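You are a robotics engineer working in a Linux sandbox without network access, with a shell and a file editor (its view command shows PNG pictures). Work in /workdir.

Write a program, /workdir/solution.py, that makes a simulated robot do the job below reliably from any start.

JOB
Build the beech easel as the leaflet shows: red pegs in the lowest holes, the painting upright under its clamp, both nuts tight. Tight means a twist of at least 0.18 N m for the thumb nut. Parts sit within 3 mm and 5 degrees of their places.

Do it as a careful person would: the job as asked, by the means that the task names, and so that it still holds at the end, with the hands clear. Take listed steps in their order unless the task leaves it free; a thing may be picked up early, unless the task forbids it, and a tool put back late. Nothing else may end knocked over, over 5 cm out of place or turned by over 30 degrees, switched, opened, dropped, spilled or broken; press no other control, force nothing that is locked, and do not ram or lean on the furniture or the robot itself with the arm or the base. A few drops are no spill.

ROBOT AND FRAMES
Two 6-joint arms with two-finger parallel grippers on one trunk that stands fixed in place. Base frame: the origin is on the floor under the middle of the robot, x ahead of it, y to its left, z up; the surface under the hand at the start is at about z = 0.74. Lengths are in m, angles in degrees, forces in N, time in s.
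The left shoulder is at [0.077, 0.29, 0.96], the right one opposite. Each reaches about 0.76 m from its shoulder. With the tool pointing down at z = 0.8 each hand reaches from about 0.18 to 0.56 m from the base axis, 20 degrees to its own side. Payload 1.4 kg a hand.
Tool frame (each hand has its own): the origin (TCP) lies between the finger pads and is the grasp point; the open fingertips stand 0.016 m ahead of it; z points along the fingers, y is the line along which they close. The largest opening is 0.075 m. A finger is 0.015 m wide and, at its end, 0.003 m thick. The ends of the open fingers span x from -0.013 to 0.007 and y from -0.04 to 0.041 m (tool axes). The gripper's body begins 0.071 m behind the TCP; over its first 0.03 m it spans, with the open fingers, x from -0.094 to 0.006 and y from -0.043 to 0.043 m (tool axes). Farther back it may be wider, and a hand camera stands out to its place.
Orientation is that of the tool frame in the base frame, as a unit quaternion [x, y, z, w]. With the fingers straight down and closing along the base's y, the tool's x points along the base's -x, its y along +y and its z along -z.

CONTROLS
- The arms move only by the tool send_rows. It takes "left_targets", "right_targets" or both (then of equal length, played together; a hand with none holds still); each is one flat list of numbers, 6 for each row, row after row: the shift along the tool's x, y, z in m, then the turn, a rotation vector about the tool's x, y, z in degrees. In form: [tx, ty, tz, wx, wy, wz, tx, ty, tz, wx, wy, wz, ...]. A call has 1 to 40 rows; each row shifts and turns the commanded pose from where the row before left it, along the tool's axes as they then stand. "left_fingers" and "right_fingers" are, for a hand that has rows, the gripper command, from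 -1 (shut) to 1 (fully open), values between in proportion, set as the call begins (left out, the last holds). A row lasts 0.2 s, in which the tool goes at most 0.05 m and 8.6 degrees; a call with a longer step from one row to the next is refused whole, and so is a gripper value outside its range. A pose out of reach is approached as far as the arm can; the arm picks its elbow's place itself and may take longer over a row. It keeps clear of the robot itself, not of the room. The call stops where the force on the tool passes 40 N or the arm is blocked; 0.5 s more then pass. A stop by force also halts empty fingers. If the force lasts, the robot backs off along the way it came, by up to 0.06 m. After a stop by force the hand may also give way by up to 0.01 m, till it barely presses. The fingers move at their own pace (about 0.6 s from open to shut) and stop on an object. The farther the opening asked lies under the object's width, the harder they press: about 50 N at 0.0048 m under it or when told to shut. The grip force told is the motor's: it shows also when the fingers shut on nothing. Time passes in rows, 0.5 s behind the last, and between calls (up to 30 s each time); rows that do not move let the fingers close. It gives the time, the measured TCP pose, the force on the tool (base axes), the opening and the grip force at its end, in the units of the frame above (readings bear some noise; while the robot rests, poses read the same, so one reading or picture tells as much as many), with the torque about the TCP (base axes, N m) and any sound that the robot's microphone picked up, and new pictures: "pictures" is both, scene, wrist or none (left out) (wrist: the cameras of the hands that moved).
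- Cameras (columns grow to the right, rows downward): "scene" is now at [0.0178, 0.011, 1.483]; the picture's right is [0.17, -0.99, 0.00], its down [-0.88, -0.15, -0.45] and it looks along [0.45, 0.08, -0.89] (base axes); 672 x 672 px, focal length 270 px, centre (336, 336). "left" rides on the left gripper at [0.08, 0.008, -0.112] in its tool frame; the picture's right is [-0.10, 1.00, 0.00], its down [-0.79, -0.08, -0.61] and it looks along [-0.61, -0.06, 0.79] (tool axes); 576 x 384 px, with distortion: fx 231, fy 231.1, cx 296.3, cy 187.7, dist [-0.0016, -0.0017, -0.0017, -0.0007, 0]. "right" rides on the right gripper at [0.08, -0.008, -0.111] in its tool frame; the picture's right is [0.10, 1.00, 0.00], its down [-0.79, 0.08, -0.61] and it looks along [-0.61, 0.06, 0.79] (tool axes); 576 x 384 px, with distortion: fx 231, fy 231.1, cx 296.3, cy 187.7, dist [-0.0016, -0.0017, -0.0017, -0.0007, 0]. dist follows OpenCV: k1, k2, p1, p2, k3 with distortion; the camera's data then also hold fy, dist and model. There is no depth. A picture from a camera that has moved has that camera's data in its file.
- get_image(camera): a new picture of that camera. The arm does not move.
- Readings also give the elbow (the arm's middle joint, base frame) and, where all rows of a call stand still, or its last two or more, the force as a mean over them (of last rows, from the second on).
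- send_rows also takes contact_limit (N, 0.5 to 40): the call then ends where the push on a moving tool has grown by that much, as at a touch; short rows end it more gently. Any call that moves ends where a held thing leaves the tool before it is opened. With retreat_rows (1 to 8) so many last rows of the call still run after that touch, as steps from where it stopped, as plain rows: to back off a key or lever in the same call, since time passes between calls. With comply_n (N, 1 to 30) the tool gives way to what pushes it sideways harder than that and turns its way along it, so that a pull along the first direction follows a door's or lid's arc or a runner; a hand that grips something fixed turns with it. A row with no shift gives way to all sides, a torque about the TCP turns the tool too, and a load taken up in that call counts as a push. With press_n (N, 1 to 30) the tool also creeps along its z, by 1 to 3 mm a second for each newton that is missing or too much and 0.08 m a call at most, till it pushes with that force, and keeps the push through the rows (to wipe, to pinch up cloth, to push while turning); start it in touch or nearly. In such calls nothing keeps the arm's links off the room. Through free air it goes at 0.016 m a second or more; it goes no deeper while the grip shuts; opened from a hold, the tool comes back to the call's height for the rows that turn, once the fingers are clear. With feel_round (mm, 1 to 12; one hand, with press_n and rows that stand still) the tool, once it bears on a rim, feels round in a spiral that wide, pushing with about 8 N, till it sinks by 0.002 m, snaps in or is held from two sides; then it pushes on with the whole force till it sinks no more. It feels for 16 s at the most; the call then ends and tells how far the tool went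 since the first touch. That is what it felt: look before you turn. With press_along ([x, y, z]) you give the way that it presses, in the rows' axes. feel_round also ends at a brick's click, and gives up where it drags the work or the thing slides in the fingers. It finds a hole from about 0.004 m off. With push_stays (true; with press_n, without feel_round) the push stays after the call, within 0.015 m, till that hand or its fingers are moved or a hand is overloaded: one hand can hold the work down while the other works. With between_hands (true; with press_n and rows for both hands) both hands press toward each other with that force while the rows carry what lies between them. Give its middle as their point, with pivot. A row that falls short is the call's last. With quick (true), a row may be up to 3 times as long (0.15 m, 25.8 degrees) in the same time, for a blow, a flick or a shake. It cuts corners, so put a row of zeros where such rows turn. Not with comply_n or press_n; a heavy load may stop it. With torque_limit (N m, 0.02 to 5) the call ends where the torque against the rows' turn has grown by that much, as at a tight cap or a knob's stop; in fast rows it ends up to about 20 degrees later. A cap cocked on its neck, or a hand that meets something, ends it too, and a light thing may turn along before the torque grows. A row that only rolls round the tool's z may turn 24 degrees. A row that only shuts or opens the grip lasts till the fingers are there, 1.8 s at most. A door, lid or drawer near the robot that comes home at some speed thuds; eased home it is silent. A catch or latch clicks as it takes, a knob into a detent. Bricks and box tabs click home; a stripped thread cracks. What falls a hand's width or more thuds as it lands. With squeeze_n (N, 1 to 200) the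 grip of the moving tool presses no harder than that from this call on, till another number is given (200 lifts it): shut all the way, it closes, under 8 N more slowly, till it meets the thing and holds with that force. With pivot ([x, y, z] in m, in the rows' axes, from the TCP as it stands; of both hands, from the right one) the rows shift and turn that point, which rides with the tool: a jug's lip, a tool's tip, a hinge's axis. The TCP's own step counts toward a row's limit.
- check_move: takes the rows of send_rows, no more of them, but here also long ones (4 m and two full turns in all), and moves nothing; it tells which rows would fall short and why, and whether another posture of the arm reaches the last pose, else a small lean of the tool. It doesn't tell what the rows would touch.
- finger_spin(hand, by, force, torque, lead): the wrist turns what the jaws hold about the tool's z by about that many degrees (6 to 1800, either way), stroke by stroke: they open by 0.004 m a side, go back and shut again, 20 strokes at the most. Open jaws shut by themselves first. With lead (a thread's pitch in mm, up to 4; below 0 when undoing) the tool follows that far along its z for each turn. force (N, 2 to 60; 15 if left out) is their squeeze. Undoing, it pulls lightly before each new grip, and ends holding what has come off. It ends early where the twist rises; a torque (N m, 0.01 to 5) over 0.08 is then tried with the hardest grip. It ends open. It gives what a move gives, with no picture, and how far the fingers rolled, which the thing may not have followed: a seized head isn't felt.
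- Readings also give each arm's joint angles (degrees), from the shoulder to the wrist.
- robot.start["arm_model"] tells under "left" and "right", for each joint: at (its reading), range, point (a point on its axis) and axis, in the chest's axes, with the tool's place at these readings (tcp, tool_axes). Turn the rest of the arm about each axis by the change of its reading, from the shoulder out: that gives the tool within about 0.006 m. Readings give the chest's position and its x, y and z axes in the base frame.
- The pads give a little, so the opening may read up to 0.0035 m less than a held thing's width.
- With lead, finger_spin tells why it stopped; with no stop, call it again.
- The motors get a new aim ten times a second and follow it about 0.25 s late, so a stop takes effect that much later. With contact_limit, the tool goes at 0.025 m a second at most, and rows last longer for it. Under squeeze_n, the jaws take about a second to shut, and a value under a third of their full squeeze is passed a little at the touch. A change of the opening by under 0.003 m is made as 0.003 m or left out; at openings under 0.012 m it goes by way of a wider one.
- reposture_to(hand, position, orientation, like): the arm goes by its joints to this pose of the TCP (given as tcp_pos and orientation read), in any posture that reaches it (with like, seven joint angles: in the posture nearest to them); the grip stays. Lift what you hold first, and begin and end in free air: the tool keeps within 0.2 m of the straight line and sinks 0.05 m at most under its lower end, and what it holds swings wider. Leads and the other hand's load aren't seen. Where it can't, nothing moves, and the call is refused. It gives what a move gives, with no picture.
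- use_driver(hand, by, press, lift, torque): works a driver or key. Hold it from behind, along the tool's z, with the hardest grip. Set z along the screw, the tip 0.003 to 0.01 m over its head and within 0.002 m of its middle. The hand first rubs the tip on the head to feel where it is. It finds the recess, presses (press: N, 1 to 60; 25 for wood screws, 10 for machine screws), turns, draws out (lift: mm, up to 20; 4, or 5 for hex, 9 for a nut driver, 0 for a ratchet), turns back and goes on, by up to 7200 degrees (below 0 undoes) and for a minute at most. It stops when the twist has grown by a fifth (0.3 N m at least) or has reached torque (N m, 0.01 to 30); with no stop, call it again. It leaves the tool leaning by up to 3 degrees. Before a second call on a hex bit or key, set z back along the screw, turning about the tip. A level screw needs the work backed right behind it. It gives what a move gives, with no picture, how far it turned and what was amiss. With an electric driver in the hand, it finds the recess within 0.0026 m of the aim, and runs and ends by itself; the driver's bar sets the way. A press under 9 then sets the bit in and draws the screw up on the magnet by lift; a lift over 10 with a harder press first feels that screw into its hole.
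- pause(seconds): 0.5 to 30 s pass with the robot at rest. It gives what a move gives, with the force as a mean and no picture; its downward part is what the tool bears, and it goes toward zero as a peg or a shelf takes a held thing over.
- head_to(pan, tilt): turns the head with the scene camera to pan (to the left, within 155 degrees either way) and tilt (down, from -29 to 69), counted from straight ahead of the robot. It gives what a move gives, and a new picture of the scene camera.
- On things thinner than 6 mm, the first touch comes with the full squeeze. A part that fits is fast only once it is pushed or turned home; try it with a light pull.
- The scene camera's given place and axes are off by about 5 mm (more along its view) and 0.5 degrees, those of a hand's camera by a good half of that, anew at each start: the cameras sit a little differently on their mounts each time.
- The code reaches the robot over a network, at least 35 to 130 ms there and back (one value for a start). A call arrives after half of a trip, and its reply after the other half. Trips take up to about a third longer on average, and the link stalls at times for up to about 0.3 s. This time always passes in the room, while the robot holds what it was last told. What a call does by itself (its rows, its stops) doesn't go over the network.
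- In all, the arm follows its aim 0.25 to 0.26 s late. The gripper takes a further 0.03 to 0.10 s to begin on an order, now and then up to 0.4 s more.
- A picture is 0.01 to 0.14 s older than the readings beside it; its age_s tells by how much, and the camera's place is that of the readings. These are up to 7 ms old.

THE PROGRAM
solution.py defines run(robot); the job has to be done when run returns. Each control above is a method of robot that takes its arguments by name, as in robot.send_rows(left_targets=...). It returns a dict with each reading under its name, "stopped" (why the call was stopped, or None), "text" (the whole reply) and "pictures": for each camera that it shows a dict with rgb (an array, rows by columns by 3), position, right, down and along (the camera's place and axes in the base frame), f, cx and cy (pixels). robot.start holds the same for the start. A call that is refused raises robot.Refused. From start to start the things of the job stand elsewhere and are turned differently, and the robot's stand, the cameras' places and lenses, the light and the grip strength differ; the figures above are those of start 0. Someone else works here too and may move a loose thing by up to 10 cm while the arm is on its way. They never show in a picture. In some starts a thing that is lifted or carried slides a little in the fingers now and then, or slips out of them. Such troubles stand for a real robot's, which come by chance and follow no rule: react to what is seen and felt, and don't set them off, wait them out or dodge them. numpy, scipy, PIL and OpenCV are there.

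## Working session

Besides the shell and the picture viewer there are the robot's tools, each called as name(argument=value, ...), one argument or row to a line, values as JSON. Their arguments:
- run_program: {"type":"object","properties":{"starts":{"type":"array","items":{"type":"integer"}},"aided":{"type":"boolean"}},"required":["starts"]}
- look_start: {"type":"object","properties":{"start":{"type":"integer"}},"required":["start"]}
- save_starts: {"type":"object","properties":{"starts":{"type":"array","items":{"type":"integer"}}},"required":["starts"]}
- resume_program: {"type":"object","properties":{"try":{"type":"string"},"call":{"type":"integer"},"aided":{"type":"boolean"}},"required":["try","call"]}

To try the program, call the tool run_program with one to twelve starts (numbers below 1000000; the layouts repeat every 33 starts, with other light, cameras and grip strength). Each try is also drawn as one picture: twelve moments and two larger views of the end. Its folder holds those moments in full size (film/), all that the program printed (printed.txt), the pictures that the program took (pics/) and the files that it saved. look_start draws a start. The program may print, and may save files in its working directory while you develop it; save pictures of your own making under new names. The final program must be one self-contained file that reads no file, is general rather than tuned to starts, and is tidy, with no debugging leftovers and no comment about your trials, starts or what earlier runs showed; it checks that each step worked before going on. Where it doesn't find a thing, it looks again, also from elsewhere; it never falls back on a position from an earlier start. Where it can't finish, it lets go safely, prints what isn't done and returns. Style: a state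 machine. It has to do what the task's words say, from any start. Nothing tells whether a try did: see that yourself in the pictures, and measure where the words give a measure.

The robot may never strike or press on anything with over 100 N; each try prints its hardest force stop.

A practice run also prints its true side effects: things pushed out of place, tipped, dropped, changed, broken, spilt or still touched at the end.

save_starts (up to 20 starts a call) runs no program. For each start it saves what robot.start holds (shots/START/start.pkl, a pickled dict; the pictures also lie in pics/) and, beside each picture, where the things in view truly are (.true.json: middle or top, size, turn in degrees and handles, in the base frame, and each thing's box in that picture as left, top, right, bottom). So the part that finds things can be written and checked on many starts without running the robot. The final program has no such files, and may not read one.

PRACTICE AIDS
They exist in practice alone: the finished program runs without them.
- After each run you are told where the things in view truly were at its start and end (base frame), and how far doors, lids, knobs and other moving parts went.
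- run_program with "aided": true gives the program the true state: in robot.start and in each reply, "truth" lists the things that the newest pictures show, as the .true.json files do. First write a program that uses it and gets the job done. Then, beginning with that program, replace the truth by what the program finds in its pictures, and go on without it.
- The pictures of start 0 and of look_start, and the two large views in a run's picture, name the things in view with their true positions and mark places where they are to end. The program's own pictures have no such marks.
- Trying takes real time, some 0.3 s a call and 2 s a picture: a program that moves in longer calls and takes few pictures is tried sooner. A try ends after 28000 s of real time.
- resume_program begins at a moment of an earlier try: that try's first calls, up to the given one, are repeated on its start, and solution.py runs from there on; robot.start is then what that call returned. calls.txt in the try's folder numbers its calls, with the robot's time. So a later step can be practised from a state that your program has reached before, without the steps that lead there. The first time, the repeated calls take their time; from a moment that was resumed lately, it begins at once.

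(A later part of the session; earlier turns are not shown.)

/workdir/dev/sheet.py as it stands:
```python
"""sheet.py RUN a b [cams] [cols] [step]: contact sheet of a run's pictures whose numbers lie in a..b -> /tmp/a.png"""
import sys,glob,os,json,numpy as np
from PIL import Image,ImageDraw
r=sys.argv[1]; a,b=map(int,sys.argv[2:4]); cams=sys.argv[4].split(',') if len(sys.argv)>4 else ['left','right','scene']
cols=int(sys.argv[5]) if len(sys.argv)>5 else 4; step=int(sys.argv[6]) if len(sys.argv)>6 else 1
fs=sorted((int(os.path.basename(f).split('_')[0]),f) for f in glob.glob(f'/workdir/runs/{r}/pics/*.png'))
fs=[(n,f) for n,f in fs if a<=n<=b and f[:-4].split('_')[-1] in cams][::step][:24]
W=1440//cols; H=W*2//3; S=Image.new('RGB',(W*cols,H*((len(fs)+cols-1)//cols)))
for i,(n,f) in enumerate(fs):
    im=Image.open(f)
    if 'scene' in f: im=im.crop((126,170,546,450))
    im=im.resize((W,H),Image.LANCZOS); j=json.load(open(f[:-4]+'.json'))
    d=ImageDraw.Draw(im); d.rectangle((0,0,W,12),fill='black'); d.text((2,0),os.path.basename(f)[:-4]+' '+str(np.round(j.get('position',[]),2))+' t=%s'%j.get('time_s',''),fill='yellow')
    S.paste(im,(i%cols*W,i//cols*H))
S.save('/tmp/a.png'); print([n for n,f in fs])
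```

View /workdir/runs/051_start102/film.png

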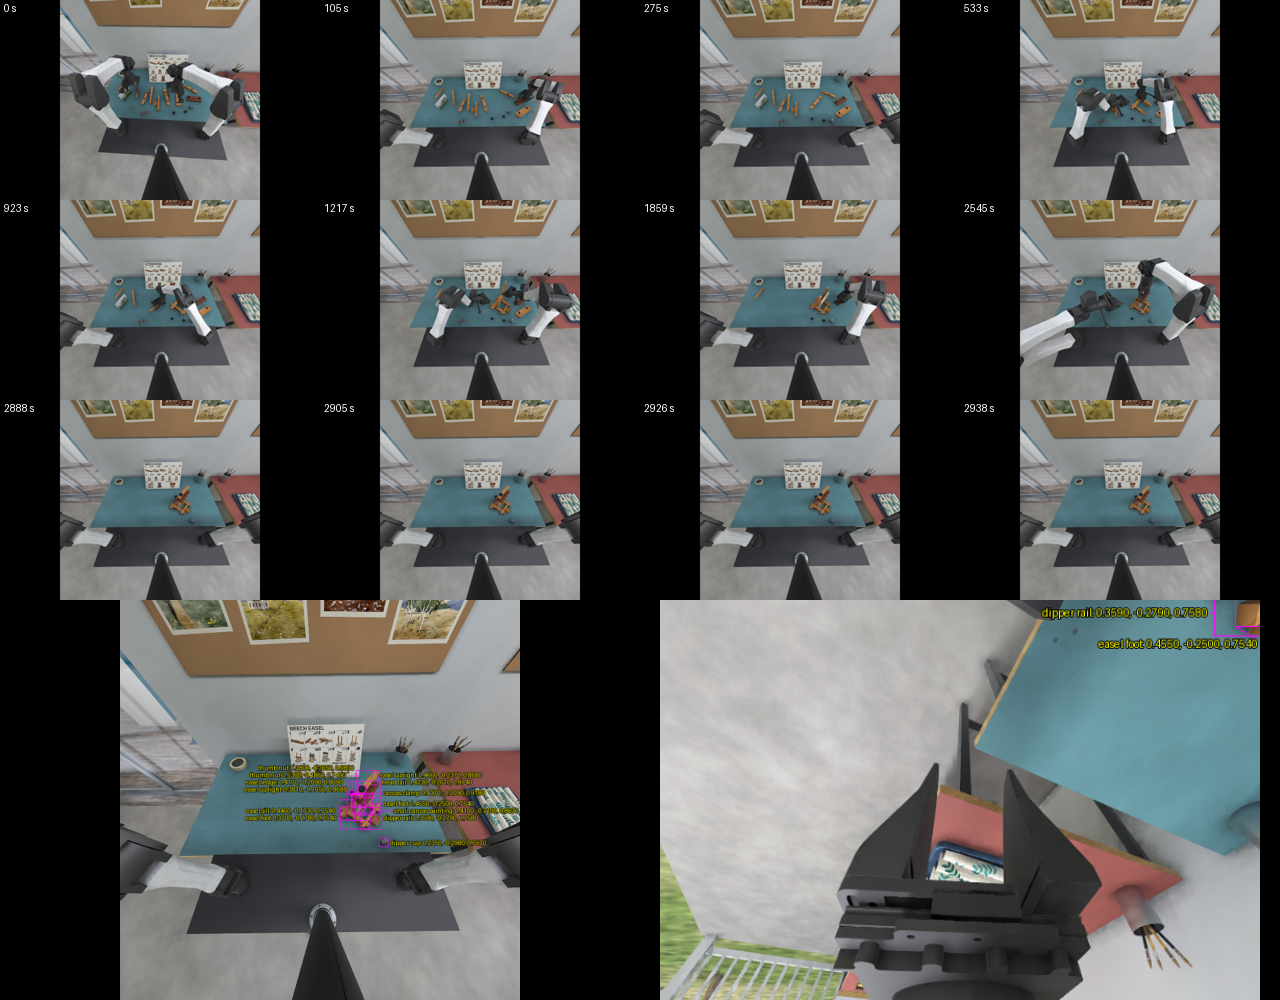

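```bash
cd /workdir/runs; for s in 101 102 82 88 75 90; do echo $s $(ls 051_start$s/pics/*.png | wc -l) $(ls 051_start$s/pics/*.png | sed 's/.*\///' | sort -n | tail -1) $(wc -l < 051_start$s/calls.txt); ls 051_start$s; done; tail -3 051_start102/calls.txt; cat 051_start102/pics/$(ls 051_start102/pics | sort -n | grep json | tail -1) | head -40
```

```text
101 320 471_left.png 418
calls.txt
film
film.png
pics
printed.txt
solution.py
102 425 1204_scene.png 1137
calls.txt
film
film.png
pics
printed.txt
solution.py
82 416 1174_scene.png 1107
calls.txt
film
film.png
pics
printed.txt
solution.py
88 531 1587_scene.png 1515
calls.txt
film
film.png
pics
printed.txt
solution.py
75 351 987_right.png 934
calls.txt
film
film.png
pics
printed.txt
solution.py
90 505 1501_scene.png 1428
calls.txt
film
film.png
pics
printed.txt
solution.py
1135 2926.4 s head_to
1136 2932.2 s head_to
1137 2937.6 s head_to
{"position": [0.0247, 0.0, 1.4889], "right": [-0.0001, -1.0, 0.0], "down": [-0.8488, 0.0001, -0.5288], "along": [0.5288, -0.0001, -0.8488], "f": 254.8, "cx": 336.0, "cy": 336.0, "age_s": 0.108}
```

```bash
cd /workdir; python3 dev/sheet.py 051_start102 1120 1192 left,right 4 1
```

```text
[1122, 1124, 1125, 1127, 1133, 1135, 1140, 1141, 1145, 1153, 1155, 1156, 1160, 1162, 1163, 1165, 1166, 1168, 1169, 1172, 1173, 1178, 1179, 1187]
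```

View /tmp/a.png

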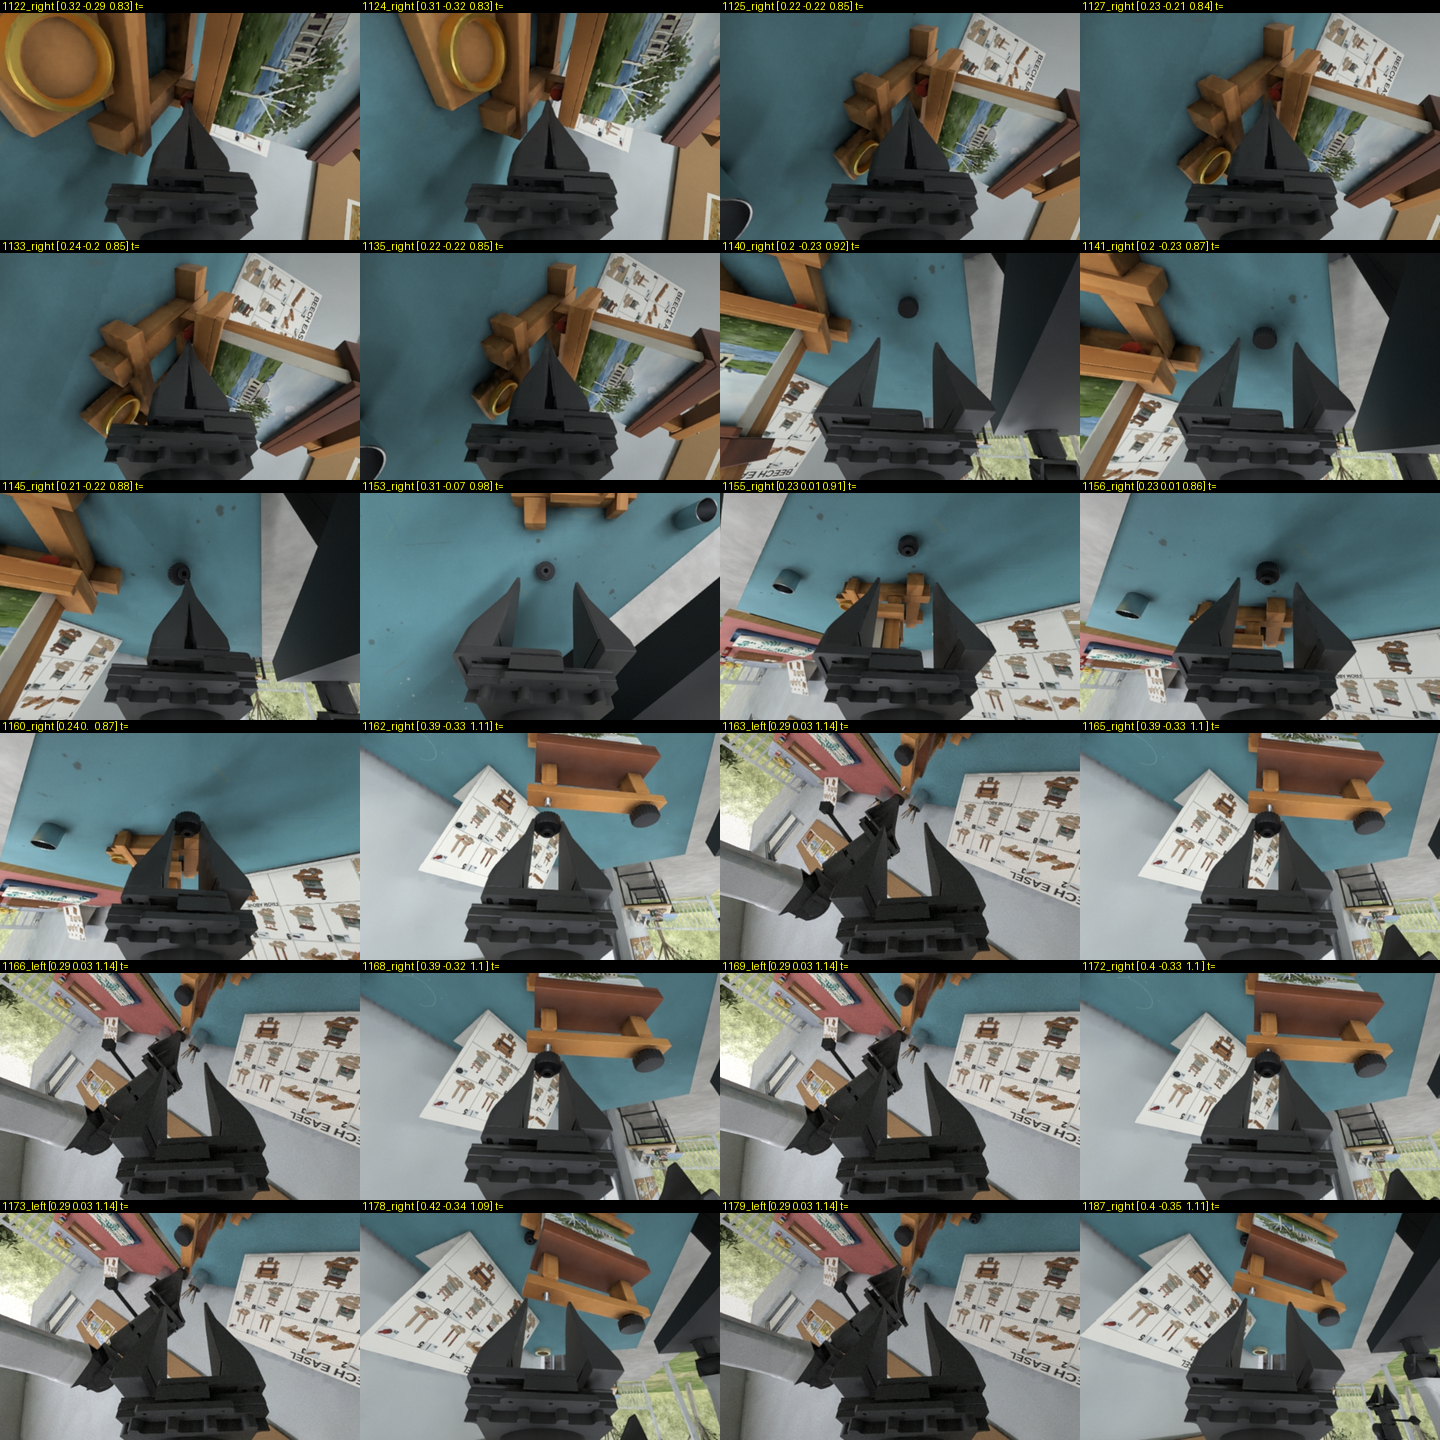

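```bash
cd /workdir/dev; cat finder.py; grep -n "nut" parts.py
```

```text
# ---------------------------------------------------------------- finding things on the table
# A surface's looks are its red, green and blue as shares of the table's, on top faces and on sides.

LOOKS_OF = {'table': [(1, 1, 1), (1, 1, 1)], 'unknown': [(1.5, 0.9, 0.65), (1.5, 1.1, 1.0)],
            'beech': [(2.05, 1.05, 0.63), (1.1, 0.58, 0.35)], 'walnut': [(1.3, 0.62, 0.47), (0.6, 0.31, 0.25)],
            'red': [(1.7, 0.52, 0.42), (1.3, 0.42, 0.34)], 'black': [(0.58, 0.42, 0.41), (0.3, 0.26, 0.26)],
            'hole': [(0.6, 0.3, 0.15), (0.6, 0.3, 0.15)], 'brass': [(1.4, 0.7, 0.28), (1.2, 0.6, 0.25)],
            'steel': [(1.15, 0.89, 0.88), (0.68, 0.68, 0.68)], 'mirror': [(1.15, 0.89, 0.88), (0.68, 0.68, 0.68)],
            'canvas': [(2.3, 1.66, 1.52), (1.65, 1.24, 1.12)],
            'meadow': [(0.9, 0.8, 0.45), (0.7, 0.62, 0.36)], 'trees': [(1.8, 1.45, 1.35), (1.4, 1.13, 1.05)],
            'sky': [(2.3, 1.75, 1.7), (1.8, 1.38, 1.33)]}
MARGIN = 14
TO_TINT = np.float32([[0.25, 0.5, 0.25], [1.0, 0, -1.0], [1.2, -2.4, 1.2]]).T
TINTS = (np.float32([LOOKS_OF[name] for name in SURFACES]) - 1) @ TO_TINT


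def ways_up(kind):
    """The directions that may point up when a part lies on the table, the usual one first."""
    if kind.round:
        return [(0, 0, 1), (0, 1, 0), (0, 0, -1), (0, 0.956, 0.29), (0, 0.69, 0.72)][:5 if kind.name == 'nut' else 2]
    size = kind.shape.hi - kind.shape.lo
    axes = [tuple(np.eye(3)[k] * s + 0.0) for k in (2, 0, 1) for s in (1, -1) if size[k] < 0.105]
    kept = [upward_axis(kind.rest)]
    for up in axes:
        if (np.abs(kind.spins[:, :3, :3] @ up - np.array(kept)[:, None]).max(-1) > 0.01).all():
            kept.append(up)
    return kept


@functools.cache
def probes_of(name, up):
    """Points on the top faces of a lying part, their surfaces, and points on the table around it."""
    kind, T = KINDS[name], resting(KINDS[name], up)
    line = np.arange(-kind.shape.radius - 0.008, kind.shape.radius + 0.008, MM)
    floor = np.stack(np.broadcast_arrays(line[:, None], line, TABLE_Z), -1)
    eye = np.array([0, 0, 20.0])
    distance, _, surface, owner = cast([(kind.shape, T)], eye, unit(floor.reshape(-1, 3) - eye))
    inside = (owner == 0).reshape(floor.shape[:2]).astype(np.uint8)
    within, beyond = [cv2.distanceTransform(mask, cv2.DIST_L2, 5).ravel() for mask in (inside, 1 - inside)]
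    random = np.random.default_rng(0)
    top, around = [random.permutation(np.nonzero(mask)[0])[:count]
                   for mask, count in ((within > 2, 64), (np.abs(beyond - 5) < 1, 40))]
    points = floor.reshape(-1, 3).copy()
    points[top, 2] = eye[2] - distance[top]
    return points[top], surface[top], points[around]


def distance_to(mask):
    return cv2.distanceTransform(np.uint8(mask == 0), cv2.DIST_L2, 5) * CELL


def hull_of(mask):
    filled = np.zeros(mask.shape, np.uint8)
    return (cv2.fillConvexPoly(filled, cv2.convexHull(cv2.findNonZero(np.uint8(mask))), 1) if mask.any() else filled) > 0


class TopView:
    """A picture laid flat on the table's plane; what known things hide is left out."""

    def __init__(self, picture, camera, things, balls, table):
        self.eye = eye = camera[:3, 3]
        self.rays = unit(MAP - eye)
        seen = apply(inv(camera), MAP)
        pixels = picture.project(seen)
        self.in_view = picture.inside(pixels) & (seen[..., 2] > 0.3 * norm(seen))
        hidden = np.zeros(MAP.shape[:2], np.uint8)
        for shape, T in things:
            window, _, _, covered = self.render(shape, T)
            hidden[window] |= covered
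        for ball in balls[balls[:, 2] < eye[2] - 0.1]:
            radius = (ball[3] + 0.02) * (eye[2] - TABLE_Z) / (eye[2] - ball[2]) / CELL
            cv2.circle(hidden, tuple(int(v) for v in self.cells(ball[:3])[::-1]), int(radius), 1, -1)
        self.visible = self.in_view & (cv2.dilate(hidden, np.ones((3, 3))) == 0)
        rgb = picture.sample(pixels) + picture.dark
        hue = np.log(rgb[..., :1] / rgb[..., 1:]).sum(-1)
        known = self.visible & (table > 0.01)
        usual = np.percentile(hue[known], 35) if known.any() else 0.0
        self.bare = self.visible & (np.abs(hue - usual) < 0.25)
        rgb = rgb / self.shade(rgb.mean(-1))[..., None]
        weighted = cv2.resize(np.dstack([rgb, np.ones_like(hue)]) * self.bare[..., None], None, None, 0.125, 0.125, cv2.INTER_AREA)
        weighted = cv2.resize(cv2.GaussianBlur(weighted, (0, 0), 3) + 0.01 * weighted.mean((0, 1)) + 1e-9, hue.shape[::-1])
        self.tint = cv2.GaussianBlur((rgb * weighted[..., 3:] / weighted[..., :3] - 1) @ TO_TINT, (0, 0), 0.8)
        self.visible &= (distance_to(hull_of(distance_to(~self.bare) > 0.015)) < 0.015) | (table > 0.01)
        self.padded = np.pad(np.dstack([self.tint, np.ones_like(hue)]) * self.visible[..., None], [(MARGIN, MARGIN)] * 2 + [(0, 0)])
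        self.focal, self.likeness = picture.f[0], {}
        self.near_table = self.visible & (distance_to(distance_to(self.bare) > 0.1) > 0.1)

    def shade(self, brightness):
        """The share of the light that the robot's body leaves to the bare table just before it."""
        bare = self.bare & (np.abs(MAP[..., 1]) < 0.41)
        lit, shade = bare & (np.abs(MAP[..., 0] - 0.27) < 0.03), np.ones(bare.shape, np.float32)
        for row in np.nonzero((MAP[:, 0, 0] < 0.24) & (bare.sum(1) > 25) & (lit.sum() > 300))[0]:
            share = np.median(brightness[row, bare[row]]) / np.median(brightness[lit])
            shade[row, bare[row]] = np.interp(share, (0.25, 0.7, 0.85), (0.25, 0.7, 1))
        return shade

    def cells(self, points):
        """Where points appear on the map."""
        scale = (self.eye[2] - TABLE_Z) / np.maximum(self.eye[2] - points[..., 2:], 0.01)
        return (self.eye[:2] + (points[..., :2] - self.eye[:2]) * scale - MAP[0, 0, :2]) / CELL

    def render(self, shape, T):
        """The window of the map around a thing, and in it: its surfaces, its sides, and its outline filled."""
        cells = self.cells(apply(T, corners(np.c_[shape.lo, shape.hi].ravel())))
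        low, high = [np.clip(v, 0, MAP.shape[:2]).astype(int) for v in (cells.min(0) - 4, cells.max(0) + 5)]
        window = slice(low[0], high[0]), slice(low[1], high[1])
        rays = self.rays[window]
        _, normal, surface, owner = cast([(shape, T)], self.eye, rays.reshape(-1, 3))
        return window, *[a.reshape(rays.shape[:2]) for a in (surface, normal[:, 2] < 0.7, owner == 0)]

    def like(self, surface):
        """How much each cell looks like the top of a surface; where it is hidden, nothing speaks for or against."""
        if surface not in self.likeness:
            least = [0.3, 0.1, 0.1] if TINTS[surface, 0].any() else [0.5, 0.25, 0.25]
            width = np.maximum(0.4 * norm(TINTS[surface, 0]), np.float32(least))
            like = np.exp(-0.5 * np.square((self.tint - TINTS[surface, 0]) / width).sum(-1))
            self.likeness[surface] = np.where(self.visible, like, np.float32(0.35))
        return self.likeness[surface]

    def score(self, probes, places, count=None):
        """A quick rating of places (x, y, turn in rad) by the first so many probes."""
        def lookup(surface, points):
            cos, sin = np.cos(places[:, 2:]), np.sin(places[:, 2:])
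            x, y, z = np.float32(points.T)
            scale = np.float32((self.eye[2] - TABLE_Z) / (self.eye[2] - z) / CELL)
            eye, origin = np.float32(self.eye), np.float32((self.eye - MAP[0, 0]) / CELL)
            return cv2.remap(self.like(surface), (places[:, 1:2] - eye[1] + sin * x + cos * y) * scale + origin[1],
                             (places[:, :1] - eye[0] + cos * x - sin * y) * scale + origin[0], cv2.INTER_LINEAR)

        top, surfaces, around = [p[:count] for p in probes]
        raised = around + UP * (probes[0][:, 2].max() - TABLE_Z)
        inside = sum(lookup(s, top[surfaces == s]).sum(1) for s in np.unique(surfaces)) / len(top)
        return inside * (0.4 + 0.6 * np.maximum(*[lookup(SURFACE_ID['table'], p) for p in (around, raised)]).mean(1))

    def proposals(self, kind, up):
        """The likeliest poses of a part that lies with some axis up."""
        probes = top, surfaces, _ = probes_of(kind.name, up)
        surface, size = np.bincount(surfaces).argmax(), norm(top[:, :2]).max()
        turns = np.zeros(1) if kind.round and abs(up[2]) == 1 else steps(0, 2 * math.pi, 0.005 / size)[1:]
        cells = MAP[::2, ::2][((self.like(surface) > 0.3) & self.near_table)[::2, ::2]]
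        random = np.random.default_rng(0)
        cells, places = random.permutation(cells)[:4000], []
        for anchor in top[surfaces == surface][:2]:
            spot = self.eye + (cells - self.eye) * (self.eye[2] - anchor[2]) / (self.eye[2] - TABLE_Z)
            middle = spot[:, None, :2] - apply(rz(np.degrees(turns)), anchor)[:, :2]
            places.append(np.dstack([middle, np.broadcast_to(turns, middle.shape[:2])]).reshape(-1, 3))
        places = np.float32(np.vstack(places))
        for count, kept in ((6, 20000), (None, 3000)) if len(places) else ():
            scores = np.concatenate([self.score(probes, some, count) for some in np.array_split(places, len(places) // 20000 + 1)])
            places = places[np.argsort(-scores)[:kept]]
        poses = []
        while len(places) and len(poses) < 20:
            best = places[0]
            places = places[(norm(places[:, :2] - best[:2]) > max(0.6 * size, 0.02)) | (np.abs(np.cos(places[:, 2] - best[2])) < 0.8)]
            for width in (0.003, 0.0015, 0.0007):
                tried = np.float32(np.vstack([best, best + random.normal(0, width, (80, 3)) * [1, 1, (len(turns) > 1) / size]]))
                best = tried[self.score(probes, tried).argmax()]
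            for turn in (0, 180)[:len(turns)]:
                poses.append(self.centred(kind, shift(*best[:2]) @ rz(math.degrees(best[2]) + turn) @ resting(kind, up)))
        return poses

    def paint(self, kind, T):
        """The window around a part, its outline filled, and the tints that it should give there."""
        window, surface, side, covered = self.render(kind.shape, T)
        tints = TINTS[surface, side.astype(int)] * covered[..., None]
        blur = math.hypot(0.8, 0.5 * norm(T[:3, 3] - self.eye) / self.focal / CELL)
        return window, covered, cv2.GaussianBlur(tints, (0, 0), blur) if covered.any() else tints

    def centred(self, kind, T):
        """The pose shifted on the table to where the part explains most."""
        window, covered, wanted = self.paint(kind, T)
        if not covered.any():
            return T
        wide = tuple(slice(w.start, w.stop + 2 * MARGIN) for w in window)
        gain = cv2.matchTemplate(self.padded[wide], np.dstack([2 * wanted, -0.7 * np.square(wanted).sum(-1)]), cv2.TM_CCORR)
        gain = cv2.resize(gain, None, None, 5, 5, cv2.INTER_CUBIC)
        move = ((np.array(np.unravel_index(gain.argmax(), gain.shape)) - 2) / 5 - MARGIN) * CELL
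        return shift(*move * (self.eye[2] - T[2, 3] - 0.01) / (self.eye[2] - TABLE_Z)) @ T

    def aligned(self, kind, T):
        """The pose turned a little on the table to where the part explains most."""
        poses = about(apply(T, kind.shape.middle), rz(np.arange(-15, 16, 5))) @ T
        return max((self.centred(kind, pose) for pose in poses), key=lambda pose: self.rate(kind, pose)[0])

    def rate(self, kind, T):
        """How much of the picture a part at a pose explains, that as a share of its due, and its share in sight."""
        window, covered, wanted = self.paint(kind, T)
        visible = self.visible[window]
        if (covered & visible).sum() < 10:
            return 0.0, 0.0, 0.0
        near = visible & (cv2.dilate(np.uint8(covered), np.ones((3, 3))) > 0)
        weight = [0.35 if kind.shape.surface == 'steel' else 1, 1, 1]
        tint, wanted = self.tint[window][near] * weight, wanted[near] * weight
        rest = np.square(tint - wanted).sum()
        return np.square(tint).sum() - rest, 1 - rest / np.square(wanted).sum(), visible[covered].mean()

    def turned_round(self, kind, T):
        """Whether a part explains the picture better when it lies in the same place the other way round."""
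        turned = about(apply(T, kind.shape.middle), rz(180)) @ T
        if gap(turned, T @ kind.spins)[1].min() < 10:
            return False
        turned = self.centred(kind, turned)
        return self.cover(kind, turned)[self.cover(kind, T)].mean() > 0.6 and self.rate(kind, turned)[0] > 1.02 * self.rate(kind, T)[0]

    def cover(self, kind, T):
        window, _, _, covered = self.render(kind.shape, T)
        mask = np.zeros(MAP.shape[:2], bool)
        mask[window] = covered
        return mask


class Finder:
    """Finds the parts, the table's free top and the other things on it."""
    LIKELY = {'beech': 0.84, 'walnut': 0.8, 'red': 0.7, 'black': 0.86, 'canvas': 0.7, 'steel': 0.5}

    def __init__(self, world):
        self.world = world

    def view(self, picture, camera, without=()):
        world = self.world
        things = [(shape, T) for shape, T, frame in world.scenery()[1:] if frame not in without] + [(PLATE, SAME)]
        balls = [whole_arm(hand, world.tools[hand].angles()) for hand in HANDS if hand != camera]
        return TopView(picture, world.cameras[camera].pose(), things, np.vstack(balls), world.table)

    def check(self, picture, camera, parts, strict=False):
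        """Counts as lost those of some loose parts whose places are in sight and do not show them."""
        view = self.view(picture, camera, parts)
        for part in parts:
            gain, quality, in_sight = view.rate(part.kind, part.pose())
            if in_sight > 0.5 and unit(view.eye - part.middle())[2] > 0.55:
                least = self.LIKELY[part.kind.shape.surface] - (0.05 if strict else 0.35)
                part.found = gain > 0 and quality > least or self.world.support.get(part, 0) > 0.65
                part.found &= not (strict and view.turned_round(part.kind, part.pose()))

    def review(self, picture, camera, part):
        """Decides from close by which way up a round part has come to lie."""
        world, kind, middle, options = self.world, part.kind, part.middle(), []
        eye = world.cameras[camera].pose()[:3, 3]
        for up in ways_up(kind):
            for turn in np.arange(0, 360, 360 if abs(up[2]) == 1 else 30):
                T = rz(turn) @ resting(kind, up)
                spot = eye + (middle - eye) * (eye[2] - apply(T, kind.shape.middle)[2]) / (eye[2] - middle[2])
                part.lay(shift(*spot[:2]) @ T, on_table(3, 10 * (abs(up[2]) < 1)))
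                fit = world.fit(picture, camera, [part])
                options.append((fit.support[part] + 0.05 * (up[2] == 1), part.nominal, part.spread, fit))
        rating, T, doubt, fit = max(options, key=lambda option: option[0])
        part.lay(T, doubt)
        fit.accept()
        part.found, part.upset = rating > 0.3, rating < 0.6

    def lost(self):
        return [part for part in self.world.parts if not part.found]

    def find(self, picture, camera):
        """Gives the lost parts the places that explain the picture best; tells whether any was found."""
        lost, view, options = self.lost(), self.view(picture, camera), []
        for kind in dict.fromkeys(part.kind for part in lost):
            upset = any(part.upset for part in lost if part.kind is kind)
            for k, up in enumerate(ways_up(kind)[:None if upset else 1]):
                for T in view.proposals(kind, up):
                    gain, quality, in_sight = view.rate(kind, T)
                    if -0.15 < quality - self.LIKELY[kind.shape.surface] < 0 and not kind.round:
                        T = view.aligned(kind, T)
                        gain, quality, in_sight = view.rate(kind, T)
                    if quality > self.LIKELY[kind.shape.surface] and in_sight > 0.55 and self.possible(kind, T, quality):
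                        options.append((gain * quality ** 4 * (1 - 0.05 * (k > 0)), quality, kind, T))
        taken = np.zeros(MAP.shape[:2], bool)
        for _, quality, kind, T in sorted(options, key=lambda option: -option[0]):
            part, cover = next(part for part in lost if part.kind is kind), view.cover(kind, T)
            if taken[cover].mean() < 0.3 and not part.found:
                taken |= cover
                part.lay(T, on_table(2.5, 0 if kind.round and abs(T[2, 2]) > 0.9 else 0.15 / kind.shape.radius))
                part.shy = camera != 'scene'
                part.quality = quality
        return taken.any()

    def possible(self, kind, T, quality):
        """Whether a part can lie at a pose: not far off, and not within the other things on the table unless it is plain to see."""
        middle, plain = apply(T, kind.shape.middle), quality > 0.95 and not kind.round
        return middle[0] < 0.78 and (plain or self.world.furniture.clearance(np.r_[middle, 0][None, None])[0] > 0)

    def map_table(self, picture):
        """Takes the table's bare top as free room, and what else stands on it as obstacles."""
        world = self.world
        view = self.view(picture, 'scene', world.parts)
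        free = view.bare.copy()
        for part in world.parts:
            if part.found:
                free |= cv2.dilate(view.cover(part.kind, part.pose()).astype(np.uint8), np.ones((5, 5))) > 0
        free = cv2.morphologyEx(free.astype(np.uint8), cv2.MORPH_OPEN, np.ones((3, 3)))
        labels = cv2.connectedComponents(free)[1]
        free = (labels == np.bincount(labels[world.table > 0], minlength=2)[1:].argmax() + 1).astype(np.uint8)
        free = cv2.morphologyEx(free, cv2.MORPH_CLOSE, np.ones((7, 7)))
        world.table = distance_to(free == 0) - distance_to(free)
        others = cv2.morphologyEx(((free == 0) & hull_of(free) & view.visible).astype(np.uint8), cv2.MORPH_OPEN, np.ones((9, 9)))
        if self.lost():
            _, labels, sizes, _ = cv2.connectedComponentsWithStats(others)
            others &= sizes[labels, cv2.CC_STAT_AREA] > 0.02 / CELL ** 2
        world.furniture = Obstacles()
        for column in range(0, MAP.shape[1], 20):
            rows = np.nonzero(others[:, column:column + 20].any(1))[0]
            if len(rows):
                self.add_obstacle(view, free[:, column:column + 20].all(1), rows[0], column)

    def add_obstacle(self, view, free, row, column):
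        """A stepped block from where a thing stands, as high as the strip of the table that it hides allows."""
        (near, right, _), behind = MAP[row, column], np.nonzero(free[row:])[0]
        depth = behind[0] * CELL if len(behind) else 0.4
        height = min((view.eye[2] - TABLE_Z) * depth / (near + depth - view.eye[0]), 0.28)
        boxes = [[(near + k * 0.035, near + min(depth, 0.25)), (right, right + 20 * CELL), (0, min(0.095 * (k + 1), height))]
                 for k in range(math.ceil(height / 0.095))]
        self.world.furniture.add(shift(z=TABLE_Z), np.array(boxes))
80:    clamp = Shape('walnut').block([(-74, 74, -38, 18, 6.3, 22), (-74, 74, -38, -32.5, 0, 6.3),
85:    nut = Shape('black').rod((0, 0, 6.4), (0, 0, 19), 13.7).rod((0, 0, 0), (0, 0, 6.4), 7.1, rims=(0,))
118:        Kind('nut', nut, [(-14, 14, -14, 14, 0, 19)], [(-14, 14, -7, 7, 3, 19)], both(POSTS_Y, 240.2), 9.8, any_turn,
```

```bash
cd /workdir/dev; cat eye.py world.py
```

```text
# ---------------------------------------------------------------- pictures

LUMA = np.float32([0.3, 0.55, 0.15])


class Picture:
    """One camera picture with its lens."""

    def __init__(self, data):
        self.rgb = np.ascontiguousarray(data['rgb'][:, :, :3]).astype(np.float32)
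        self.height, self.width = self.rgb.shape[:2]
        self.f = np.array([data['f'], data.get('fy', data['f'])])
        self.centre = np.array([data['cx'], data['cy']]) - 0.5
        self.dist = np.array(data.get('dist', np.zeros(5)), float)
        axes = Rotation.from_matrix(np.c_[data['right'], data['down'], data['along']]).as_matrix()
        self.read_pose = at(data['position'], axes)
        self.dark = 0.06 * float(self.rgb.mean()) + 2.0

    def project(self, points):
        """Pixels of points given in the camera's frame."""
        p = points[..., :2] / np.maximum(points[..., 2:], 1e-3)
        x, y = p[..., 0], p[..., 1]
        r2 = np.minimum(x * x + y * y, 4.0)
        k1, k2, p1, p2, k3 = self.dist
        radial = 1 + r2 * (k1 + r2 * (k2 + r2 * k3))
        return np.stack([x * radial + 2 * p1 * x * y + p2 * (r2 + 2 * x * x),
                         y * radial + 2 * p2 * x * y + p1 * (r2 + 2 * y * y)], -1) * self.f + self.centre

    def inside(self, pixels, border=3):
        return ((pixels >= border) & (pixels <= [self.width - 1 - border, self.height - 1 - border])).all(-1)

    def sample(self, pixels, image=None):
        if not pixels.size:
            return np.zeros(pixels.shape[:-1] + (3,), np.float32)
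        pixels = pixels.astype(np.float32)
        return cv2.remap(self.rgb if image is None else image, pixels[..., 0], pixels[..., 1], cv2.INTER_LINEAR,
                         borderMode=cv2.BORDER_REPLICATE)

    def tones(self, rgb):
        """Warmth (red against blue) and brightness, both as logarithms."""
        rgb = np.maximum(rgb, 0) + self.dark
        return np.log(rgb[..., 0] / rgb[..., 2]), np.log(rgb @ LUMA)


def cast(things, eye, rays):
    """First meeting of rays with things (shape, pose): distance, normal, surface and the thing's number."""
    n = len(rays)
    distance, normal = np.full(n, np.inf), np.tile(UP, (n, 1))
    surface, owner = np.zeros(n, int), np.full(n, -1)
    for k, (shape, T) in enumerate(things):
        origin, local = T[:3, :3].T @ (eye - T[:3, 3]), rays @ T[:3, :3]
        with np.errstate(divide='ignore', invalid='ignore'):
            a, b = (shape.lo - 1e-5 - origin) / local, (shape.hi + 1e-5 - origin) / local
        enter, leave = np.minimum(a, b).max(1), np.maximum(a, b).min(1)
        near = np.nonzero((enter <= leave) & (leave > 0) & (enter < distance))[0]
        if len(near):
            d, nrm, s = shape.cast(origin, local[near])
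            first = d < distance[near]
            hit = near[first]
            distance[hit], normal[hit], surface[hit], owner[hit] = d[first], nrm[first] @ T[:3, :3].T, s[first], k
    return distance, normal, surface, owner


class Edges:
    """The edge points of some things that a picture should show, and the steps in colour found across each."""

    def __init__(self, picture, camera, things, wanted, spacing=4.0):
        self.picture, self.camera = picture, camera
        eye, f = camera[:3, 3], picture.f[0]
        rows = [np.zeros((0, 11))]
        for k in wanted:
            shape, T = things[k]
            if not shape.lines and not shape.circles:
                continue
            local_eye = apply(inv(T), eye)
            away = max(np.linalg.norm(local_eye - np.clip(local_eye, shape.lo, shape.hi)), 0.06)
            p, t, e = shape.outline(local_eye, spacing * away / f)
            rows.append(np.c_[apply(T, p), t @ T[:3, :3].T, p, e + 1000 * k, np.full(len(p), k)])
        rows = np.vstack(rows)
        seen = apply(inv(camera), rows[:, :3])
        rows = rows[(seen[:, 2] > 0.02) & picture.inside(picture.project(seen), 4)]
        ray = rows[:, :3] - eye
        away = np.linalg.norm(ray, axis=1)
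        across = np.cross(ray, rows[:, 3:6]) / away[:, None]
        broad = np.linalg.norm(across, axis=1)
        across = unit(across)
        depth = ray @ camera[:3, 2]
        aside = across * (1.5 * depth / f)[:, None]
        met = cast(things, eye, unit(np.vstack([ray, ray - aside, ray + aside])))
        distance, normal, surface, owner = [m.reshape(3, len(rows), *m.shape[1:]) for m in met]
        front = (owner[1:] != rows[:, 10]) & (distance[1:] < away - 0.004)
        warmth, light = WARMTH[surface[1:]], BRIGHTNESS[surface[1:]] + 0.5 * (normal[1:, :, 2] - 1)
        alike = (surface[1] == surface[2]) & ((normal[1] * normal[2]).sum(1) > 0.93)
        keep = ((distance[0] > away - 0.0006) & (broad > 0.25) & ~front.any(0) & ~alike
                & (owner[1:] == rows[:, 10]).any(0))
        rows, self.warmth, self.light = rows[keep], warmth[:, keep], light[:, keep]
        self.point, self.local = rows[:, :3], rows[:, 6:9]
        with np.errstate(invalid='ignore'):
            bold = (np.abs(np.diff(self.warmth, axis=0)) > 0.7) | (np.abs(np.diff(self.light, axis=0)) > 0.7)
        self.plain = np.where(bold[0], 1.0, 0.35)
        self.edge, self.thing = rows[:, 9].astype(int), rows[:, 10].astype(int)
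        self.pixel = self.pixels(self.point)
        along = unit(self.pixels(self.point + 1e-4 * rows[:, 3:6]) - self.pixel)
        self.normal = along[:, ::-1] * [1, -1]
        self.gain = np.stack([((self.pixels(self.point + 1e-5 * e) - self.pixel) * self.normal).sum(1) / 1e-5
                              for e in np.eye(3)], 1)
        side = np.sign((self.gain * across[keep]).sum(1))[:, None]
        self.normal, self.gain = self.normal * side, self.gain * side

    def pixels(self, points):
        return self.picture.project(apply(inv(self.camera), points))

    def search(self, reach):
        """Scores the colour steps within reach pixels of each point against the step expected there."""
        t = np.arange(-2 * int(reach) - 6, 2 * int(reach) + 7) / 2.0
        line = self.pixel[:, None] + t[:, None] * self.normal[:, None]
        along = (self.normal[:, ::-1] * [1, -1])[:, None]
        rgb = sum(self.picture.sample(line + s * along) for s in (-1.2, 0.0, 1.2)) / 3
        slope = (rgb[:, 6:-4] - rgb[:, 4:-6]) + 0.7 * (rgb[:, 7:-3] - rgb[:, 3:-7])
        slope = np.linalg.norm(slope + 0.7 * slope.mean(-1, keepdims=True), axis=-1)
        a, b, c = slope[:, :-2], slope[:, 1:-1], slope[:, 2:]
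        peak = (b > a) & (b >= c) & self.picture.inside(line[:, 6:-6], 2)
        place = t[6:-6] + 0.25 * (a - c) / np.minimum(a - 2 * b + c, -1e-6)
        before = self.picture.tones((rgb[:, 1:-11] + rgb[:, 2:-10] + rgb[:, 3:-9]) / 3)
        after = self.picture.tones((rgb[:, 9:-3] + rgb[:, 10:-2] + rgb[:, 11:-1]) / 3)
        warmer, brighter = after[0] - before[0], after[1] - before[1]
        want_warmer, want_brighter = [(v[1] - v[0])[:, None] for v in (self.warmth, self.light)]
        with np.errstate(invalid='ignore', divide='ignore'):
            by_colour = np.clip(warmer / want_warmer * 2.2 - 0.2, 0, 1)
            by_light = np.where(np.abs(want_brighter) > 0.22, np.clip(brighter * np.sign(want_brighter) / 0.2 - 0.2, 0, 1),
                                0.6 * np.clip(np.hypot(brighter, 0.5 * warmer) / 0.2 - 0.3, 0, 1))
            by_either = np.fmax(by_light, by_colour * np.isnan(want_brighter) * (np.abs(want_warmer) > 0.4))
            score = np.where(np.abs(want_warmer) > 0.7, by_colour, by_either)
            for tone, want in zip((before[0], after[0]), self.warmth):
                score = score * np.nan_to_num(np.clip((0.95 - np.abs(tone - want[:, None])) / 0.35, 0, 1), nan=1.0)
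        strongest = maximum_filter1d(b, 9, axis=1)
        score = np.where(peak, score * np.clip(2.5 * b / (strongest + 1e-6) - 1.25, 0, 1), 0.0)
        best = np.argsort(-score, axis=1)[:, :min(8, 2 + int(reach) // 3)]
        self.score, self.place = np.take_along_axis(score, best, 1), np.take_along_axis(place, best, 1)
        self.place = np.where(self.score > 0, self.place, 0.0)
        return self

    def match(self, moved, width):
        """For points moved by so many pixels: where their edges lie, and how sure that is (0 to 1)."""
        like = self.score * np.exp(-0.5 * ((self.place - moved[:, None]) / width) ** 2)
        sharp = like ** 3
        sure = like.max(1)
        return (sharp * self.place).sum(1) / (sharp.sum(1) + 1e-30), sure


# ---------------------------------------------------------------- the world as believed

CELL = 0.0025
MAP = np.stack(np.broadcast_arrays(np.arange(0.1, 1.0, CELL)[:, None], np.arange(-0.8, 0.8, CELL), TABLE_Z), -1)


def read_pose(reply, hand):
    return at(reply[hand + '_tcp_pos'], Rotation.from_quat(reply[hand + '_orientation']).as_matrix())


def read_angles(reply, hand):
    """The six joint readings, with their rounding evened out by the read pose."""
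    q = np.array(reply[hand + '_joint angles'])[[0, 1, 3, 4, 5, 6]]
    T, J = fk(hand, q), joint_twists(hand, q)
    J = np.vstack([T[:3, :3].T @ (J[:3] + np.cross(J[3:].T, T[:3, 3]).T), T[:3, :3].T @ J[3:]])
    weight = np.repeat([3.5, 0.9], 3)
    wanted = np.r_[twist(T, read_pose(reply, hand)) * weight, np.zeros(6)]
    return q + np.degrees(np.linalg.lstsq(np.vstack([J * weight[:, None], np.eye(6)]), wanted, rcond=None)[0])


class Part(Frame):
    """One part: loose on the table, in a hand or built in, once it has been found.

    It is `upset` if it may have tumbled, `shy` if only a hand's camera made it out, `sure` once its fit has been checked.
    """

    def __init__(self, belief, kind):
        super().__init__(belief)
        self.kind, self.seat, self.moves = kind, None, 0
        self.found = self.upset = self.shy = self.sure = False

    def lay(self, T, doubt):
        self.found, self.seat, self.sure = True, None, False
        self.fix(None, T, doubt, apply(T, self.kind.shape.middle))

    def shape(self):
        """What the part looks like now: a soft one is thinner between the fingers."""
        return isinstance(self.parent, Tool) and self.kind.squashed or self.kind.shape

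    def middle(self):
        return apply(self.pose(), self.kind.shape.middle)

    def play(self):
        """How far the part may be shifted unnoticed: in the fingers, on the table or in its seat."""
        if isinstance(self.parent, Tool):
            return spread((3, self.kind.give, 3), (self.kind.give, 5, self.kind.give))
        if self.parent:
            return 1.5 * self.kind.play if self.sure else spread(1.5, 2)
        return on_table(5, 0 if self.kind.round else 3)

    def loose(self):
        return self.found and self.seat is None and self.parent is None

    def overturned(self):
        return (self.kind.spins[:, :3, :3] @ upward_axis(self.pose()) @ upward_axis(self.kind.rest)).max() < 0.9

    def lose(self):
        """Notes that the part has got away, and may have tumbled."""
        self.lay(self.pose(), on_table(20, 20))
        self.found, self.upset = False, True


class World:
    def __init__(self, start):
        self.belief = Belief()
        self.tools = {hand: Tool(self.belief, hand, read_angles(start, hand)) for hand in HANDS}
        self.opening = {hand: start[hand + '_opening'] for hand in HANDS}
        self.cameras = {'scene': Frame(self.belief)}
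        for hand in HANDS:
            mount = inv(read_pose(start, hand)) @ Picture(start['pictures'][hand]).read_pose
            self.cameras[hand] = Frame(self.belief).fix(self.tools[hand], mount, spread(2.2, 0.3))
        self.parts = [Part(self.belief, kind) for kind in KINDS.values() for _ in kind.seats]
        self.sill = self.parts[0]
        self.furniture, self.support = Obstacles(), {}
        self.table = np.minimum(0.15 - np.abs(MAP[..., 0] - 0.48), 0.45 - np.abs(MAP[..., 1]))

    def table_room(self, points):
        """How far points lie within the edges of the table's free top."""
        cells = np.clip(np.rint((points - MAP[0, 0])[..., :2] / CELL), 0, np.subtract(self.table.shape, 1)).astype(int)
        return self.table[cells[..., 0], cells[..., 1]]

    def read(self, reply):
        for hand in HANDS:
            self.tools[hand].moved(read_angles(reply, hand))
            self.opening[hand] = reply[hand + '_opening']

    def aim_head(self, picture):
        self.cameras['scene'].fix(None, picture.read_pose, spread(5, 0.5))

    def jolt(self, drift):
        """Notes that the easel has been dragged by about so much, and that its joints may have given."""
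        drift = drift * [1, 1, 0]
        self.sill.nominal, self.sill.pivot = at(drift) @ self.sill.nominal, self.sill.pivot + drift
        self.sill.stir(on_table(2, 1.2))
        for part in self.parts[1:]:
            if part.seat is not None:
                self.belief.fade(part.slots, 0.7, 0.7 * part.kind.play)

    def swivel(self, point, degrees):
        """Notes that the easel may have turned by about so much round an upright axis through a point."""
        turn = np.zeros(len(self.belief.mean))
        turn[self.sill.slots] = np.r_[np.cross(UP, self.sill.pose()[:3, 3] - point), UP] * math.radians(degrees)
        self.belief.covariance = self.belief.covariance + np.outer(turn, turn)
        self.jolt(np.zeros(3))

    def free(self, part):
        """Whether a part lies by itself, so that someone may have moved it."""
        return part.loose() or part is self.sill and part.parent is None and all(p.seat is None for p in self.parts[1:])

    def held(self, hand):
        return next((part for part in self.parts if part.found and part.parent is self.tools[hand]), None)

    def scenery(self):
        things = [(TABLE, shift(z=TABLE_Z), None)]
        things += [(part.shape(), part.pose(), part) for part in self.parts if part.found]
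        for hand, tool in self.tools.items():
            T, pad = tool.pose(), shift(y=self.opening[hand] / 2)
            things += [(FINGER, T @ pad, tool), (FINGER, T @ MIRROR @ pad, tool), (PALM, T, None)]
        return things

    def fit(self, picture, camera, chosen, loosened=()):
        """Fits the chosen frames, allowing that some (frame, times its play) have been shifted."""
        covariance = self.belief.covariance
        for frame, scale in loosened:
            frame.stir(scale * frame.play())
        fit = Fit(picture, self.cameras[camera], self.scenery, chosen)
        self.belief.covariance = covariance
        return fit

    def misplaced(self, fit, share=0.2):
        """Whether less than a share shows of the easel, where much of it should be in view."""
        built = [part for part in fit.chosen if part.seat is not None]
        seen = sum(fit.seen[part] for part in built)
        return len(built) > 3 and seen > 60 and sum(fit.seen[part] * fit.support[part] for part in built) < share * seen

    def relocate(self, picture, camera, fit):
        """Searches round about for an easel that has slid away; tells whether it was found."""
        mean = self.belief.mean
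        for step in np.vstack([np.zeros(3), apply(rz(np.arange(0, 360, 60)), 0.025 * X)]):
            self.belief.mean = mean.copy()
            self.belief.mean[self.sill.slots[:3]] += step
            other = self.fit(picture, camera, fit.chosen, [(self.sill, 2.5)])
            self.belief.mean = other.mean
            found, self.belief.mean = self.sill.pose(), mean
            if not self.misplaced(other, 0.5) and other.total() > 1.5 * fit.total():
                self.sill.fix(None, found, on_table(2, 1))
                return True
        return False

    def look(self, picture, camera):
        """Learns from a picture; gives, for each part in view, the share of its edges that were found."""
        chosen = [part for part in self.parts if part.found]
        fit, loosened = self.fit(picture, camera, chosen), []
        if camera in HANDS and self.misplaced(fit) and self.relocate(picture, camera, fit):
            fit = self.fit(picture, camera, chosen)
        if camera in HANDS and fit.total() < 0.65 * sum(fit.seen.values()):
            other = self.fit(picture, camera, chosen, [(self.tools[camera], 1)])
            if other.total() > 1.2 * fit.total() + 3:
                fit, loosened = other, [(self.tools[camera], 1)]
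        eye = self.cameras[camera].pose()[:3, 3]
        edge_on = [part for part in chosen if part.kind.name == 'painting' and part.parent and abs(apply(inv(part.pose()), eye)[1]) < 0.03]
        for part, scale in itertools.product([part for part in chosen if part not in edge_on], (1, 3.5)):
            watched = scale == 1 and (part.parent and part.seat is None or part is self.sill)
            anchored = part.sure or part.loose() and part.kind.name != 'painting'
            if fit.seen[part] > 8 and fit.support[part] < (0.93 if watched else 0.5 if scale == 1 or not anchored else 0):
                other = self.fit(picture, camera, chosen, loosened + [(part, scale)])
                gain = other.total() - fit.total() - 0.5 * max(other.surprise() - fit.surprise(), 0)
                if gain > 2 + 0.04 * scale * fit.seen[part] and other.support[part] > 0.4:
                    fit, loosened = other, loosened + [(part, scale)]
        support = {part: fit.support[part] for part in chosen if fit.seen[part] > 8}
        shown = self.held(OTHER[camera]) if camera in HANDS else None
        share = fit.support[shown] if fit.seen.get(shown, 0) > 3 else 1
        if min(support.values(), default=1) < 0.25:
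            fit = self.fit(picture, camera, [part for part in chosen if support.get(part, 1) >= 0.25], loosened)
        fit.accept()
        if share < 0.35:
            fit = self.fit(picture, camera, [shown], [(shown, 1)])
            if fit.support[shown] > share + 0.22:
                fit.accept()
        self.support = support
        return support
```

View /workdir/runs/051_start75/film.png

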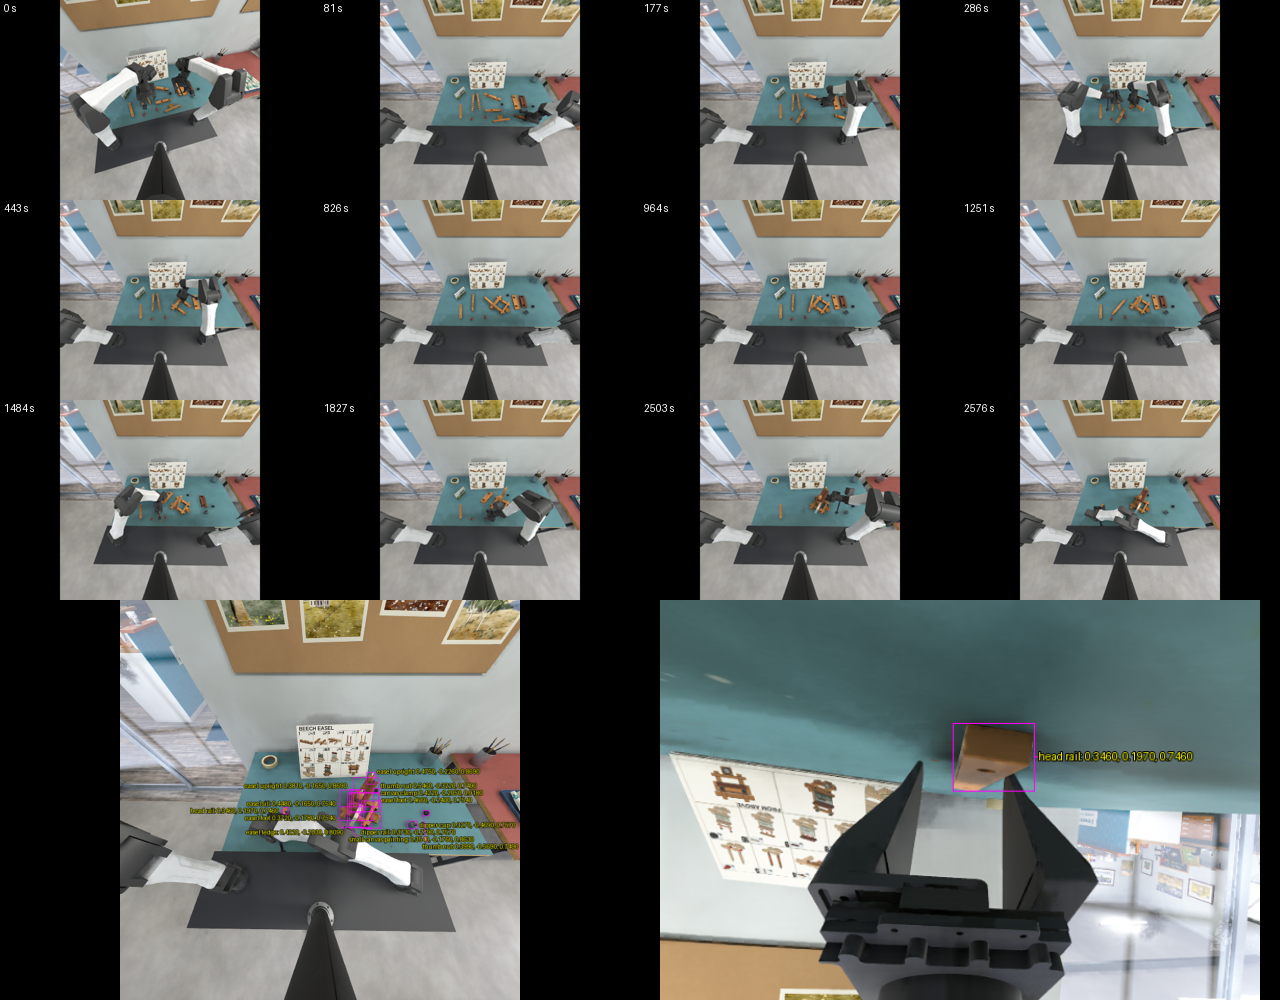

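```bash
cd /workdir; python3 dev/sheet.py 051_start75 0 1000 scene 4 1; cp /tmp/a.png /tmp/b.png
```

```text
[0, 6, 352, 364, 376, 394, 406, 418, 510, 525, 542, 557, 984]
```

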